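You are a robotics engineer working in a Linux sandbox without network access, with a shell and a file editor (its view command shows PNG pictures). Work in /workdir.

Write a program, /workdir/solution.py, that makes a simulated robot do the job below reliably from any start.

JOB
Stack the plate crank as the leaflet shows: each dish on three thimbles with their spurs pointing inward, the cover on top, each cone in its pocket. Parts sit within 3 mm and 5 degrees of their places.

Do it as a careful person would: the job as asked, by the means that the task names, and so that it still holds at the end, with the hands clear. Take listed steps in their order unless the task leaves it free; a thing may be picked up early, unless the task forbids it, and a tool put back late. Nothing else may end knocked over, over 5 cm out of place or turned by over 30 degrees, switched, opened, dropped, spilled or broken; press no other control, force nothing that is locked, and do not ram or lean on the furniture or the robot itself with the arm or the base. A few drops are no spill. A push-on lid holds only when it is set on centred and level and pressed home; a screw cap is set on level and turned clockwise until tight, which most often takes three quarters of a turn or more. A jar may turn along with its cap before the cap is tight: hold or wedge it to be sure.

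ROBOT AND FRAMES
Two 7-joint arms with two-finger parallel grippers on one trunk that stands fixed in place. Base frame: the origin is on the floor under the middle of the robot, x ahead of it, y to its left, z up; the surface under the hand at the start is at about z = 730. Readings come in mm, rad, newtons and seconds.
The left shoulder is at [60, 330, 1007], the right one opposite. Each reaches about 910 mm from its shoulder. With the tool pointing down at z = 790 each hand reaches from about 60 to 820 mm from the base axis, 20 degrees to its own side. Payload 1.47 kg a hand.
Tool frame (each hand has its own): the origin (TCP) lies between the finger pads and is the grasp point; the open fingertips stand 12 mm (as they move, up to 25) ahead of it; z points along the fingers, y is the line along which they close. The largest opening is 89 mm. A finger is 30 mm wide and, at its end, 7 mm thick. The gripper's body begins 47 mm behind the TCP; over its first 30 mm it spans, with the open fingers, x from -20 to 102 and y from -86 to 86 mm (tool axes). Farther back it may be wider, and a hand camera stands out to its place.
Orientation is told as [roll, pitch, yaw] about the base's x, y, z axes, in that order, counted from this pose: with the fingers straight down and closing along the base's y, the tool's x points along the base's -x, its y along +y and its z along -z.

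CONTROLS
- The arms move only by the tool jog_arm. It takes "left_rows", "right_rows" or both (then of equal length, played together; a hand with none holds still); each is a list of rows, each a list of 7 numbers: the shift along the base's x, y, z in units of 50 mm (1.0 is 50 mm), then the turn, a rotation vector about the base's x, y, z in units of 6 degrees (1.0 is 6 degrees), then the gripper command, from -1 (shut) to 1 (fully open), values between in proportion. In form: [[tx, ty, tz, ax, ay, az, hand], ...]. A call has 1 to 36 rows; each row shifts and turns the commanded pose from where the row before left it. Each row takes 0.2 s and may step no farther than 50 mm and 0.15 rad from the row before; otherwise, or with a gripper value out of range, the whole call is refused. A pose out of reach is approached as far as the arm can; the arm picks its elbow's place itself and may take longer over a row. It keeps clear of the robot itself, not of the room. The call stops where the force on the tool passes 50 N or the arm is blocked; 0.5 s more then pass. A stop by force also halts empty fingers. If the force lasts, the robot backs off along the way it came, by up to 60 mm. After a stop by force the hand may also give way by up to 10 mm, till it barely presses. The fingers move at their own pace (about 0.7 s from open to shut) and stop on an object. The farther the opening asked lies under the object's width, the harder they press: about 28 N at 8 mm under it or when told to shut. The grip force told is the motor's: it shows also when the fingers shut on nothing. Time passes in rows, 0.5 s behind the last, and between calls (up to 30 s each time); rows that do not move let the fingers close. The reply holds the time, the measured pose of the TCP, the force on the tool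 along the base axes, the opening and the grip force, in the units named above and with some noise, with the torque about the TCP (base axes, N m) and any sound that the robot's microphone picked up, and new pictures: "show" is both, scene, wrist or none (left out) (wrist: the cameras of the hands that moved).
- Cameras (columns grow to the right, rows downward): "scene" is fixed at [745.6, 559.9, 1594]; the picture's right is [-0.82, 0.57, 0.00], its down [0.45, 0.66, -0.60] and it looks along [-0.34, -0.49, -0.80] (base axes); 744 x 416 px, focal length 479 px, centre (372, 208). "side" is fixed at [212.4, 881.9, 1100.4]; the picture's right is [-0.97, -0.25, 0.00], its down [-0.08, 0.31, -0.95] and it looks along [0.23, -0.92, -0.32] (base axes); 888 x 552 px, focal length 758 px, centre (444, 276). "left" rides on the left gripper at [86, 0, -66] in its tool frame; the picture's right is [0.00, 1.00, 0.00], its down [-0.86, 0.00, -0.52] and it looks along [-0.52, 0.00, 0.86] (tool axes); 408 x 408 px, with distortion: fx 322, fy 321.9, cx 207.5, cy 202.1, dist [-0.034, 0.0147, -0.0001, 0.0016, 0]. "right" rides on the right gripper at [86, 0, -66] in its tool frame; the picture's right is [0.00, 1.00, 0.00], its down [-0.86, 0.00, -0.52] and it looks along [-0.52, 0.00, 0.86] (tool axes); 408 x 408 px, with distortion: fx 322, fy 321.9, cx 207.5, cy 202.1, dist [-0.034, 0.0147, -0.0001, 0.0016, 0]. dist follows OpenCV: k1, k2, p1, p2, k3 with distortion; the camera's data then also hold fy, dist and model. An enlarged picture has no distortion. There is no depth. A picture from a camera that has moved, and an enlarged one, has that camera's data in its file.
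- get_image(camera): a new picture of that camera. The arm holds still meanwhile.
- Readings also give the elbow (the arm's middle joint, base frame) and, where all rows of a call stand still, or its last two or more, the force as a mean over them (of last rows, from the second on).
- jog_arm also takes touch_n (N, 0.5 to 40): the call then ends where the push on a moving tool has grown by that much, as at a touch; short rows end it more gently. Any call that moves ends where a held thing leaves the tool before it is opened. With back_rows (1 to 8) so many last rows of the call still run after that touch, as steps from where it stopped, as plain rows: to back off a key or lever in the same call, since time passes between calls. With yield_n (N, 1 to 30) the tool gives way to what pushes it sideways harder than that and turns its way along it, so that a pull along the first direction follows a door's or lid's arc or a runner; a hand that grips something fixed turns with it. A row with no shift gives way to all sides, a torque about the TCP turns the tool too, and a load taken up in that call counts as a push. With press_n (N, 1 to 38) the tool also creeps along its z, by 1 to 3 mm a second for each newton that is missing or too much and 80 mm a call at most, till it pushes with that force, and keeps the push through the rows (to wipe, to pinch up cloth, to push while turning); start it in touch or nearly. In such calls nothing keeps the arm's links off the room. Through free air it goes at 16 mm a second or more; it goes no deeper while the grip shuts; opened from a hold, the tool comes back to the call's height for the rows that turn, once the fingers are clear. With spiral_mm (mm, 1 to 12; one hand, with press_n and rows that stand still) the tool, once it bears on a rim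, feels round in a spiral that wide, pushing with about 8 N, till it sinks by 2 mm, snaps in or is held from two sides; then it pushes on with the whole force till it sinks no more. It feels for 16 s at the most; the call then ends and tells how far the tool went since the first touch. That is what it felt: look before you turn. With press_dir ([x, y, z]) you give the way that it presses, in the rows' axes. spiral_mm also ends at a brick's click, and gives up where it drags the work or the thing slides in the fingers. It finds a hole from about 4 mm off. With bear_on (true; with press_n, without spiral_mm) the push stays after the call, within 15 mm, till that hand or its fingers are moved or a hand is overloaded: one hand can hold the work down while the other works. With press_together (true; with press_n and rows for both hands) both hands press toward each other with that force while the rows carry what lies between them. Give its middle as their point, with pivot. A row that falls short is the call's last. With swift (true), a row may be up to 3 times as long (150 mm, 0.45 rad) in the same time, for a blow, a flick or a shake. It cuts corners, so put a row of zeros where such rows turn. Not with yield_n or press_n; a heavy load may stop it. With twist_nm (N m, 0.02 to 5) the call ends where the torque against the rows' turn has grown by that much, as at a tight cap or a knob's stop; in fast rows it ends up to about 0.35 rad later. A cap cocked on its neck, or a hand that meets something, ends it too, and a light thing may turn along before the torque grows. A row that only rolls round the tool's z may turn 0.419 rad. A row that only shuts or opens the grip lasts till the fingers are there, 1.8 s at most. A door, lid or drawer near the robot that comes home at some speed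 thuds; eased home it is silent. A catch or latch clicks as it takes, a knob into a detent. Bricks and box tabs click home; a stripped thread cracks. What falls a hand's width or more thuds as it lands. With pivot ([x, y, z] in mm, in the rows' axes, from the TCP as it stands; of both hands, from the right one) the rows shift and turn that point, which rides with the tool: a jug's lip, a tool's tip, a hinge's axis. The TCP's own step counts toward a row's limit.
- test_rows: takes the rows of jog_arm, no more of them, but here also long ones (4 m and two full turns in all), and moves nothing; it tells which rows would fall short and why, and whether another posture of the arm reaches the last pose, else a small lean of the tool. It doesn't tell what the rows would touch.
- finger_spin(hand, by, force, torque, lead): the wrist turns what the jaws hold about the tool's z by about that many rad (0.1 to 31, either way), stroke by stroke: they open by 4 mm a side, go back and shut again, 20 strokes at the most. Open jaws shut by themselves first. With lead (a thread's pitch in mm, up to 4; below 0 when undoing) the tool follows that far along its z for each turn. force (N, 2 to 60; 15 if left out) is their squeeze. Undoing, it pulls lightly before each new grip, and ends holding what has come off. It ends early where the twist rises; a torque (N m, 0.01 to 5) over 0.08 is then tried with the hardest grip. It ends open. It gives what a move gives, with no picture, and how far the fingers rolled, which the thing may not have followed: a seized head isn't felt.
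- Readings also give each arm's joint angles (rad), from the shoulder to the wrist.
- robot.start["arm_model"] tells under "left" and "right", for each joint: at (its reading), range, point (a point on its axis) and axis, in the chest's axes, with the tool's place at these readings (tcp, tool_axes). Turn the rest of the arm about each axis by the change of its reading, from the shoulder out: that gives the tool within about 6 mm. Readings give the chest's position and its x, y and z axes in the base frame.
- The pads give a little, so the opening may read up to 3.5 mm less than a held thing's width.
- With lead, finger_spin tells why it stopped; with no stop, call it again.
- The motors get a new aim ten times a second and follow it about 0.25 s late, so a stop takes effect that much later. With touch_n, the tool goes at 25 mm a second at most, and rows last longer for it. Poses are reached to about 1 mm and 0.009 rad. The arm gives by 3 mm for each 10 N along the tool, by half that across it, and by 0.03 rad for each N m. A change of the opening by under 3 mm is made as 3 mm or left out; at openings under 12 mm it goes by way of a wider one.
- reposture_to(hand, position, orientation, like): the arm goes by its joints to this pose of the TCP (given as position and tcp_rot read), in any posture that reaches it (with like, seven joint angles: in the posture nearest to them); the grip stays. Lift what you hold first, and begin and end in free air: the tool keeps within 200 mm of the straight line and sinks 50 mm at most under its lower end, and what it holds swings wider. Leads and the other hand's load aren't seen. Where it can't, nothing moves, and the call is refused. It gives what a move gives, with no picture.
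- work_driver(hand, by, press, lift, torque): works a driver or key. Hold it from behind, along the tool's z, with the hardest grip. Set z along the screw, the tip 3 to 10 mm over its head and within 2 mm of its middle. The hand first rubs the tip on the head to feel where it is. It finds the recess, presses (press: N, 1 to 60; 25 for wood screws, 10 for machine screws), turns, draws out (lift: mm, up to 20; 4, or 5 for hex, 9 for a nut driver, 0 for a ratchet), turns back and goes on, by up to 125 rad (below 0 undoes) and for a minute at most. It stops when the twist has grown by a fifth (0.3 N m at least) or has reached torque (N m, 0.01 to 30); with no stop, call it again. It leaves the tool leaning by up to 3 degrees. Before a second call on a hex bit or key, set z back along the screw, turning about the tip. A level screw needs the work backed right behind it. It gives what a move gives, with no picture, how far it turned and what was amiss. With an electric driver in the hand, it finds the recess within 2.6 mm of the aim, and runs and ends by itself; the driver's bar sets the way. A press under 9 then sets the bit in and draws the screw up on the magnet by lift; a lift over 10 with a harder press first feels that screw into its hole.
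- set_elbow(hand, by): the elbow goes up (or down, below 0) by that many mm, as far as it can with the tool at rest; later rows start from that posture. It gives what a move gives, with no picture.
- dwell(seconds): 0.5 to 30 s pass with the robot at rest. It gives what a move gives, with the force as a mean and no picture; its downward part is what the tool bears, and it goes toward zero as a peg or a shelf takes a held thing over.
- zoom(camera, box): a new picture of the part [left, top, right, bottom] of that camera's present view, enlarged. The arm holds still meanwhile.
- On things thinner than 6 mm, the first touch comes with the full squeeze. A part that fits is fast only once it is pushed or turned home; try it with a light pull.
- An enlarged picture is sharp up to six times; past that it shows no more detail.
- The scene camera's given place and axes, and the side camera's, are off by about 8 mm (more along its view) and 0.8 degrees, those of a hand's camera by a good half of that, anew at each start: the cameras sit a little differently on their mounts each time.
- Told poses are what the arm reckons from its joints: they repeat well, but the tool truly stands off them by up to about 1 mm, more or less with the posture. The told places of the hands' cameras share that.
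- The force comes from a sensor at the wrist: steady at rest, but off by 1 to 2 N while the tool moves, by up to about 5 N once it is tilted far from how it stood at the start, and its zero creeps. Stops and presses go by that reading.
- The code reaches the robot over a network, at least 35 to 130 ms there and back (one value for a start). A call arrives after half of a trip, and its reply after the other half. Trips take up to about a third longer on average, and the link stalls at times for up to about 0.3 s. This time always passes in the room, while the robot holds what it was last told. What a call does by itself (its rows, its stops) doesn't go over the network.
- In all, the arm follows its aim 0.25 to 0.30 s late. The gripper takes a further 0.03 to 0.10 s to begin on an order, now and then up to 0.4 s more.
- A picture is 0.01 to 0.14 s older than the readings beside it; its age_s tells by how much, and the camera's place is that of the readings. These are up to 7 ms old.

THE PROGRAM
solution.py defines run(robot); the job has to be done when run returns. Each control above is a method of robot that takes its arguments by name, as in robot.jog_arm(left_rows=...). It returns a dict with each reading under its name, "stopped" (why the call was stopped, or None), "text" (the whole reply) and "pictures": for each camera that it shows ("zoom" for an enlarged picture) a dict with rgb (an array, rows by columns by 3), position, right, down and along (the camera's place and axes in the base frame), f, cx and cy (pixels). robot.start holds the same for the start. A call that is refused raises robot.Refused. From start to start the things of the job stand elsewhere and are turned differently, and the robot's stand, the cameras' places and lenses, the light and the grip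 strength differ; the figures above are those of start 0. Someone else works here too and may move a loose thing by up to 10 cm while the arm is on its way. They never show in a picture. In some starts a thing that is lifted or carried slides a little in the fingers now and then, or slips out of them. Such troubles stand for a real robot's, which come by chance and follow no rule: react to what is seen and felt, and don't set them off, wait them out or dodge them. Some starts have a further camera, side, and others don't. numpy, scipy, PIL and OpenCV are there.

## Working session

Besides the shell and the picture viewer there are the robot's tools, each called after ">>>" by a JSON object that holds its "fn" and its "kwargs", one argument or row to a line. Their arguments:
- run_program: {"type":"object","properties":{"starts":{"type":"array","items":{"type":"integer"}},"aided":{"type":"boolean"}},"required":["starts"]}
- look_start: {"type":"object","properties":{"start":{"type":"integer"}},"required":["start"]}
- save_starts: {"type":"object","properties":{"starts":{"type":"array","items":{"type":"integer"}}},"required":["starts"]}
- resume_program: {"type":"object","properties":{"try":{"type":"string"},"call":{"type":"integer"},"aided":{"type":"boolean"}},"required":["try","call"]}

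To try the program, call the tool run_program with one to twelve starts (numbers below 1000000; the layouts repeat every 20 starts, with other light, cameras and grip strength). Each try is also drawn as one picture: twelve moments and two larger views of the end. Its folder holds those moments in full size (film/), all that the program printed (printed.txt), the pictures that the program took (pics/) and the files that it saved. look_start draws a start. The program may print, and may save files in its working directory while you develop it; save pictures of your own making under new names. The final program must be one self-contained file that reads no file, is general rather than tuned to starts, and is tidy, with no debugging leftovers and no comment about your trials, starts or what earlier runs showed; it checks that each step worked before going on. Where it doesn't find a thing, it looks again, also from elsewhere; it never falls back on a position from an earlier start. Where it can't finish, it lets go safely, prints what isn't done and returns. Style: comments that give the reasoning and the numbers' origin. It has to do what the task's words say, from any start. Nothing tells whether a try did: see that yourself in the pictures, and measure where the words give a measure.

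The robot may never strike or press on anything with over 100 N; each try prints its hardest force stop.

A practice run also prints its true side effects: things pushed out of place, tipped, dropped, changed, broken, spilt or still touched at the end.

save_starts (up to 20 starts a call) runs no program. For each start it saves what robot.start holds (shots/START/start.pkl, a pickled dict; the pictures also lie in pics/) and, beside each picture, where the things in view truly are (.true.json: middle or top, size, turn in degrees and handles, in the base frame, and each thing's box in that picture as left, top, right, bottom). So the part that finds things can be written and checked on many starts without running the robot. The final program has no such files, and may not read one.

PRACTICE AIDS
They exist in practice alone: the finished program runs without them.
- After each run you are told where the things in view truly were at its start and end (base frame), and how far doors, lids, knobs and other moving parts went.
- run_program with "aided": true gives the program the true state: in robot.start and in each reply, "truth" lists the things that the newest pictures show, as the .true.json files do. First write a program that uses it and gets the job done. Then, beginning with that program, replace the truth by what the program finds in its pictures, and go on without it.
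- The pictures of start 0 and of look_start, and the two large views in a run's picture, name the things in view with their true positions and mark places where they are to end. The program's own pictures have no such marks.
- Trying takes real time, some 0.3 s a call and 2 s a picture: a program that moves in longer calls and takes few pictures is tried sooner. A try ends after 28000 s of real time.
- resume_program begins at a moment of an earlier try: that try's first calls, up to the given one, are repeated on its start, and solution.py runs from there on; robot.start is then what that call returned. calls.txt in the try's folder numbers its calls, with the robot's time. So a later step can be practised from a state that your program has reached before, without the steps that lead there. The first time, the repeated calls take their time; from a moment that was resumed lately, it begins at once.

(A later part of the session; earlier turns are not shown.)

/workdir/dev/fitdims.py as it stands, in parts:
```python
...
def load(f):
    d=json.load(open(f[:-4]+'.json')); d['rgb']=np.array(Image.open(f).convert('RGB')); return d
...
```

View /workdir/pics/o.png

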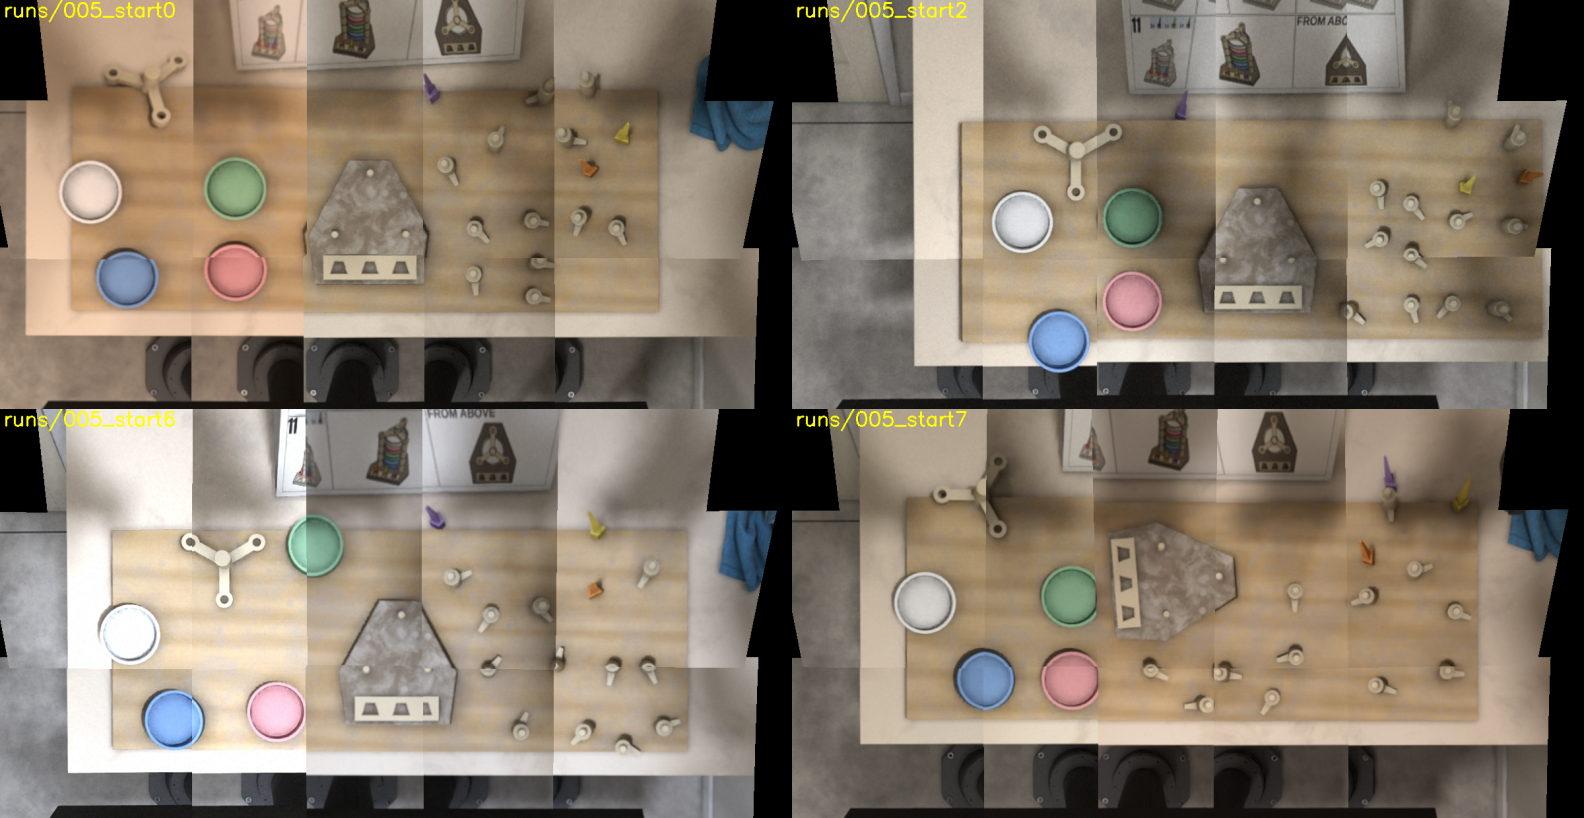

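View /workdir/pics/m.png

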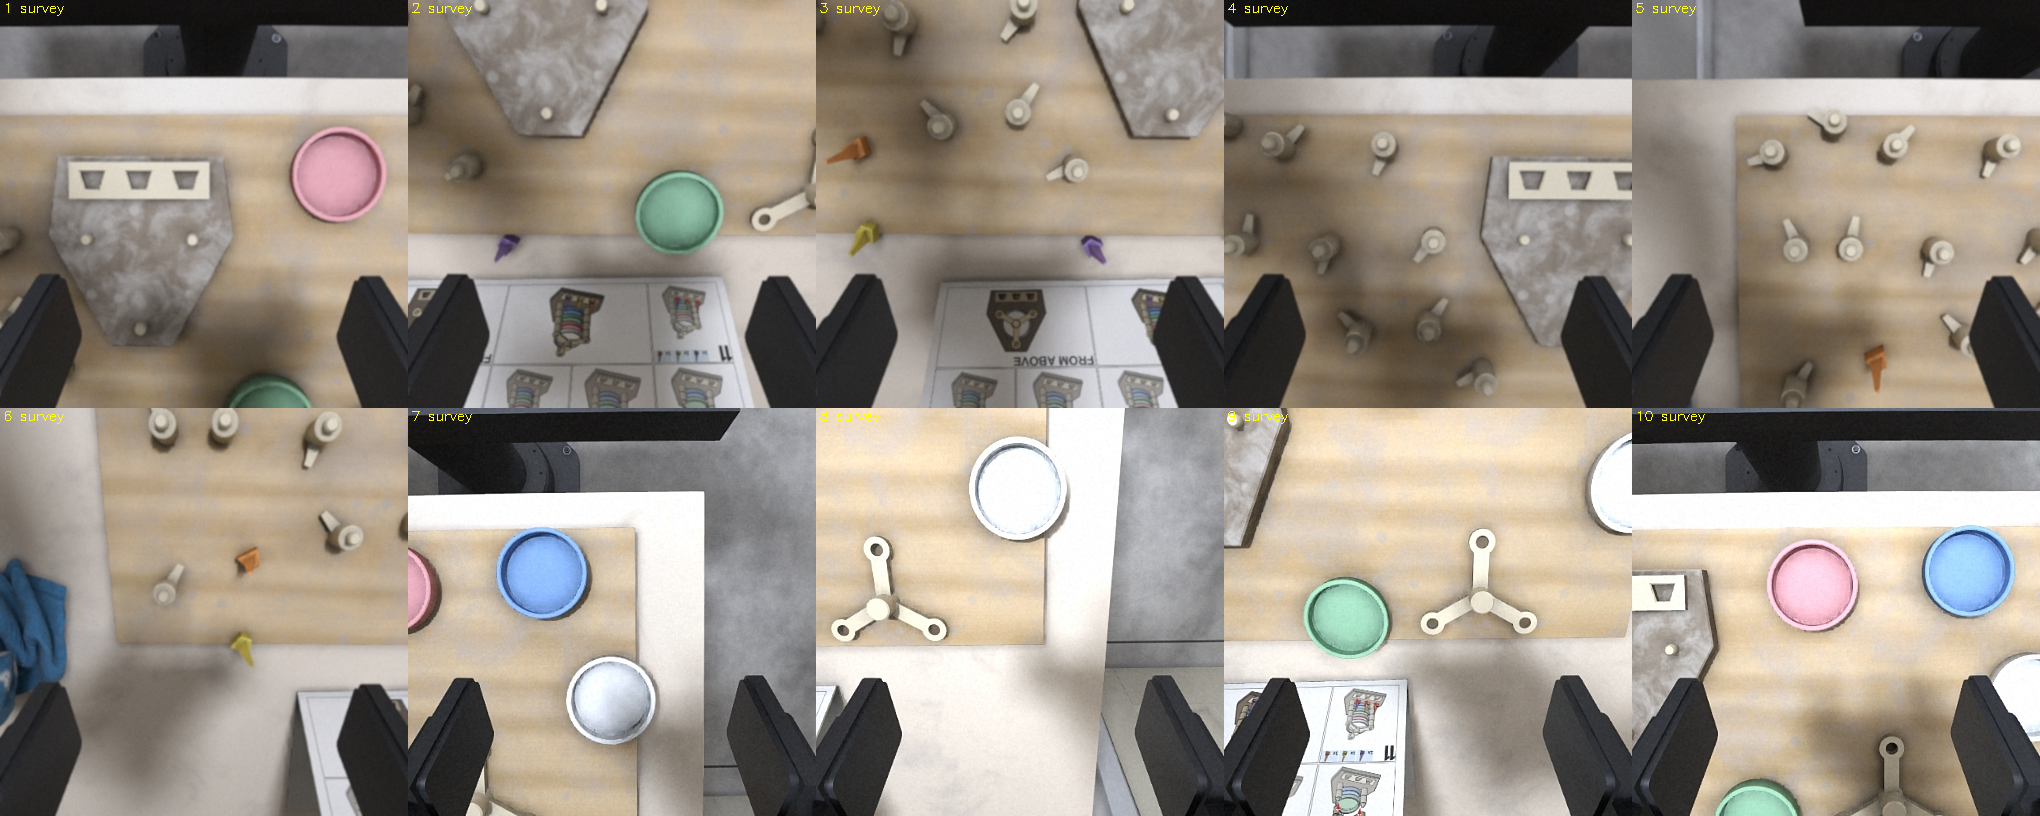

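```bash
cd /workdir; python3 - <<'E'
import pickle,json,glob,numpy as np
S=pickle.load(open('shots/0/start.pkl','rb'))
print(S.keys()); print(json.dumps(S['arm_model']['right']))
for s in range(20):
    t=json.load(open(glob.glob(f'shots/{s}/pics/*scene.true.json')[0]))
    t=t if isinstance(t,list) else t.get('things',t)
    if s==0: print(t[0])
    P=lambda o:np.array(o.get('middle',o.get('top')))
    b=[o for o in t if 'base' in o['name']][0]; th=[P(o) for o in t if 'thimble' in o['name']]; d=[P(o) for o in t if 'dish' in o['name']]
    st=pickle.load(open(f'shots/{s}/start.pkl','rb'))
    print(s,P(b),b.get('turn',b.get('turn_deg')),'L',round(np.hypot(*(P(b)[:2]-[60,330]))),'R',round(np.hypot(*(P(b)[:2]-[60,-330]))),'th max',round(max(np.hypot(*(p[:2]-[60,-330])) for p in th)),'min',round(min(np.hypot(*(p[:2]-[60,-330])) for p in th)),sorted(set(p[2] for p in th)),[p[2] for p in d],np.round(st['chest position']),st['left_joint angles'][6],st['right_joint angles'][6])
E
cat dev/hand.py; python3 dev/hand.py
```

```text
dict_keys(['stopped', 'text', 'time_s', 'left_position', 'left_tcp_rot', 'left_wrist_force', 'left_torque', 'left_opening', 'left_finger_force', 'left_joint angles', 'left_elbow', 'right_position', 'right_tcp_rot', 'right_wrist_force', 'right_torque', 'right_opening', 'right_finger_force', 'right_joint angles', 'right_elbow', 'chest position', 'chest axes', 'pictures', 'arm_model'])
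{"at": [0.65328, -0.13369, 0.06632, 1.92562, 0.0089, 1.34966, -2.42513], "range": [[-3.05433, 3.05433], [-2.02458, 2.05949], [-3.05433, 3.05433], [-0.05236, 3.15905], [-3.05433, 3.05433], [-1.65806, 3.10669], [-3.05433, 3.05433]], "point": [[60.0, -330.0, 0.0], [60.0, -330.0, 0.0], [29.0, -353.7, 290.4], [68.1, -319.4, 297.4], [332.3, -88.1, 297.8], [332.3, -88.1, 297.8], [389.6, -38.2, 200.8]], "axis": [[0.0, 0.0, 1.0], [-0.6077, 0.7941, 0.0], [-0.1058, -0.081, 0.9911], [-0.6586, 0.7525, -0.0088], [0.7354, 0.6411, -0.2196], [-0.6571, 0.7538, -0.0002], [0.0, -0.0002, -1.0]], "slides": [false, false, false, false, false, false, false], "tcp": [389.6, -38.3, 51.0], "tool_axes": [[-1.0, -0.0006, 0.0], [-0.0006, 1.0, -0.0002], [0.0, -0.0002, -1.0]]}
{'name': 'crank base', 'centre': [467.0, -35.0, 754.0], 'size': [180.0, 187.0, 25.0], 'yaw': -90.0, 'tilt': 0, 'foot_top_z': [742.0, 767.0], 'box': [277, 166, 376, 238]}
import pickle,numpy as np,cv2,sys
from PIL import Image
L=pickle.load(open('runs/008_start0/log.pkl','rb')); ims=[]
for k,(t,p,r) in enumerate(L):
    if t!='hand': continue
    ax=r['R'][:,0 if k==0 else 1]; a,z=np.meshgrid(np.arange(-120,120,.5),np.arange(-210,40,.5))
    P=r['p']+a[...,None]*ax+z[...,None]*r['R'][:,2]
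    q=(P-p['position'])@np.array([p['right'],p['down'],p['along']]).T
    uv=np.stack([p['f']*q[...,0]/q[...,2]+p['cx'],p['f']*q[...,1]/q[...,2]+p['cy']],-1)
    im=cv2.remap(p['rgb'],uv.astype(np.float32),None,cv2.INTER_LINEAR); im=(255*(im/255.)**.55).astype(np.uint8)
    for v in range(-100,120,20): im[::3,(v+120)*2]=(255,0,0) if v==0 else (0,160,255); cv2.putText(im,str(v),((v+120)*2-10,495),0,.35,(255,0,0))
    for v in range(-200,40,20): im[(v+210)*2,::3]=(255,0,0) if v==0 else (0,160,255); cv2.putText(im,str(v),(0,(v+210)*2),0,.35,(255,0,0))
    ims.append(im)
Image.fromarray(np.vstack([np.hstack(ims[:2]),np.hstack(ims[2:])])).save('pics/a.png')Traceback (most recent call last):
  File "<stdin>", line 11, in <module>
IndexError: too many indices for array: array is 0-dimensional, but 1 were indexed
```

```bash
cd /workdir; python3 - <<'E'
import pickle,json,glob,numpy as np
for s in range(20):
    t=json.load(open(glob.glob(f'shots/{s}/pics/*scene.true.json')[0]))
    t=t if isinstance(t,list) else t.get('things',t)
    P=lambda o:np.array(o['centre'])
    b=[o for o in t if 'base' in o['name']][0]; th=[P(o) for o in t if 'thimble' in o['name']]; d=[P(o) for o in t if 'dish' in o['name']]
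    st=pickle.load(open(f'shots/{s}/start.pkl','rb'))
    print(s,P(b),b['yaw'],'L',round(np.hypot(*(P(b)[:2]-[60,330]))),'R',round(np.hypot(*(P(b)[:2]-[60,-330]))),'th max',round(max(np.hypot(*(p[:2]-[60,-330])) for p in th)),'min',round(min(np.hypot(*(p[:2]-[60,-330])) for p in th)),sorted(set(int(p[2]) for p in th)),[int(p[2]) for p in d],np.round(st['chest position']),st['left_joint angles'][6],st['right_joint angles'][6])
E
```

```text
0 [467. -35. 754.] -90.0 L 547 R 503 th max 616 min 295 [761] [750, 750, 750] [  -0.   -0. 1007.] -2.674 -2.426
1 [375.  40. 754.] 93.0 L 428 R 486 th max 508 min 220 [761] [750, 750, 750] [  -0.   -0. 1007.] 2.655 -2.398
2 [ 417. -185.  754.] -90.0 L 627 R 385 th max 585 min 259 [761] [750, 750, 750] [   0.   -0. 1007.] -2.667 -2.431
3 [ 454. -104.  754.] -7.0 L 586 R 454 th max 616 min 295 [761] [750, 750, 750] [  -0.   -0. 1007.] -2.731 -2.532
4 [495. -95. 754.] 21.0 L 608 R 494 th max 633 min 354 [761] [750, 750, 750] [   0.    0. 1007.] -2.651 -2.44
5 [366. -85. 754.] -90.0 L 516 R 392 th max 492 min 226 [761] [750, 750, 750] [   0.    0. 1007.] -2.365 -2.627
6 [417. -85. 754.] -90.0 L 547 R 433 th max 507 min 250 [761] [750, 750, 750] [  -0.    0. 1007.] -2.332 -2.609
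7 [542. -58. 754.] -176.0 L 619 R 553 th max 597 min 324 [761] [750, 750, 750] [  -0.   -0. 1007.] -2.712 -2.363
8 [496. -13. 754.] 92.0 L 555 R 539 th max 661 min 325 [761] [750, 750, 750] [   0.   -0. 1007.] -2.377 -2.463
9 [ 456. -170.  754.] -80.0 L 638 R 427 th max 560 min 254 [761] [750, 750, 750] [  -0.    0. 1007.] -2.63 -2.424
10 [367. -41. 754.] -91.0 L 482 R 422 th max 507 min 203 [761] [750, 750, 750] [   0.    0. 1007.] 2.826 -2.463
11 [551. -88. 754.] 16.0 L 645 R 547 th max 645 min 326 [761] [750, 750, 750] [   0.    0. 1007.] -2.517 -2.597
12 [ 336. -126.  754.] -4.0 L 533 R 343 th max 507 min 206 [761] [750, 750, 750] [   0.   -0. 1007.] -2.51 -2.45
13 [ 367. -135.  754.] -90.0 L 557 R 364 th max 500 min 207 [761] [750, 750, 750] [   0.   -0. 1007.] -2.55 -2.45
14 [417. -35. 754.] -90.0 L 511 R 463 th max 555 min 276 [761] [750, 750, 750] [  -0.    0. 1007.] -2.777 -2.435
15 [466. -85. 754.] -90.0 L 581 R 474 th max 590 min 313 [761] [750, 750, 750] [   0.    0. 1007.] 2.391 -2.464
16 [391.  19. 754.] 124.0 L 454 R 481 th max 516 min 227 [761] [750, 750, 750] [  -0.   -0. 1007.] 2.908 -2.423
17 [467. -35. 754.] -90.0 L 547 R 503 th max 611 min 281 [761] [750, 750, 750] [   0.   -0. 1007.] -2.779 -2.454
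18 [516.  15. 754.] -90.0 L 554 R 572 th max 671 min 350 [761] [750, 750, 750] [  -0.    0. 1007.] -2.365 -2.459
19 [ 369. -137.  754.] -89.0 L 560 R 364 th max 443 min 201 [761] [750, 750, 750] [  -0.   -0. 1007.] -2.377 -2.428
```

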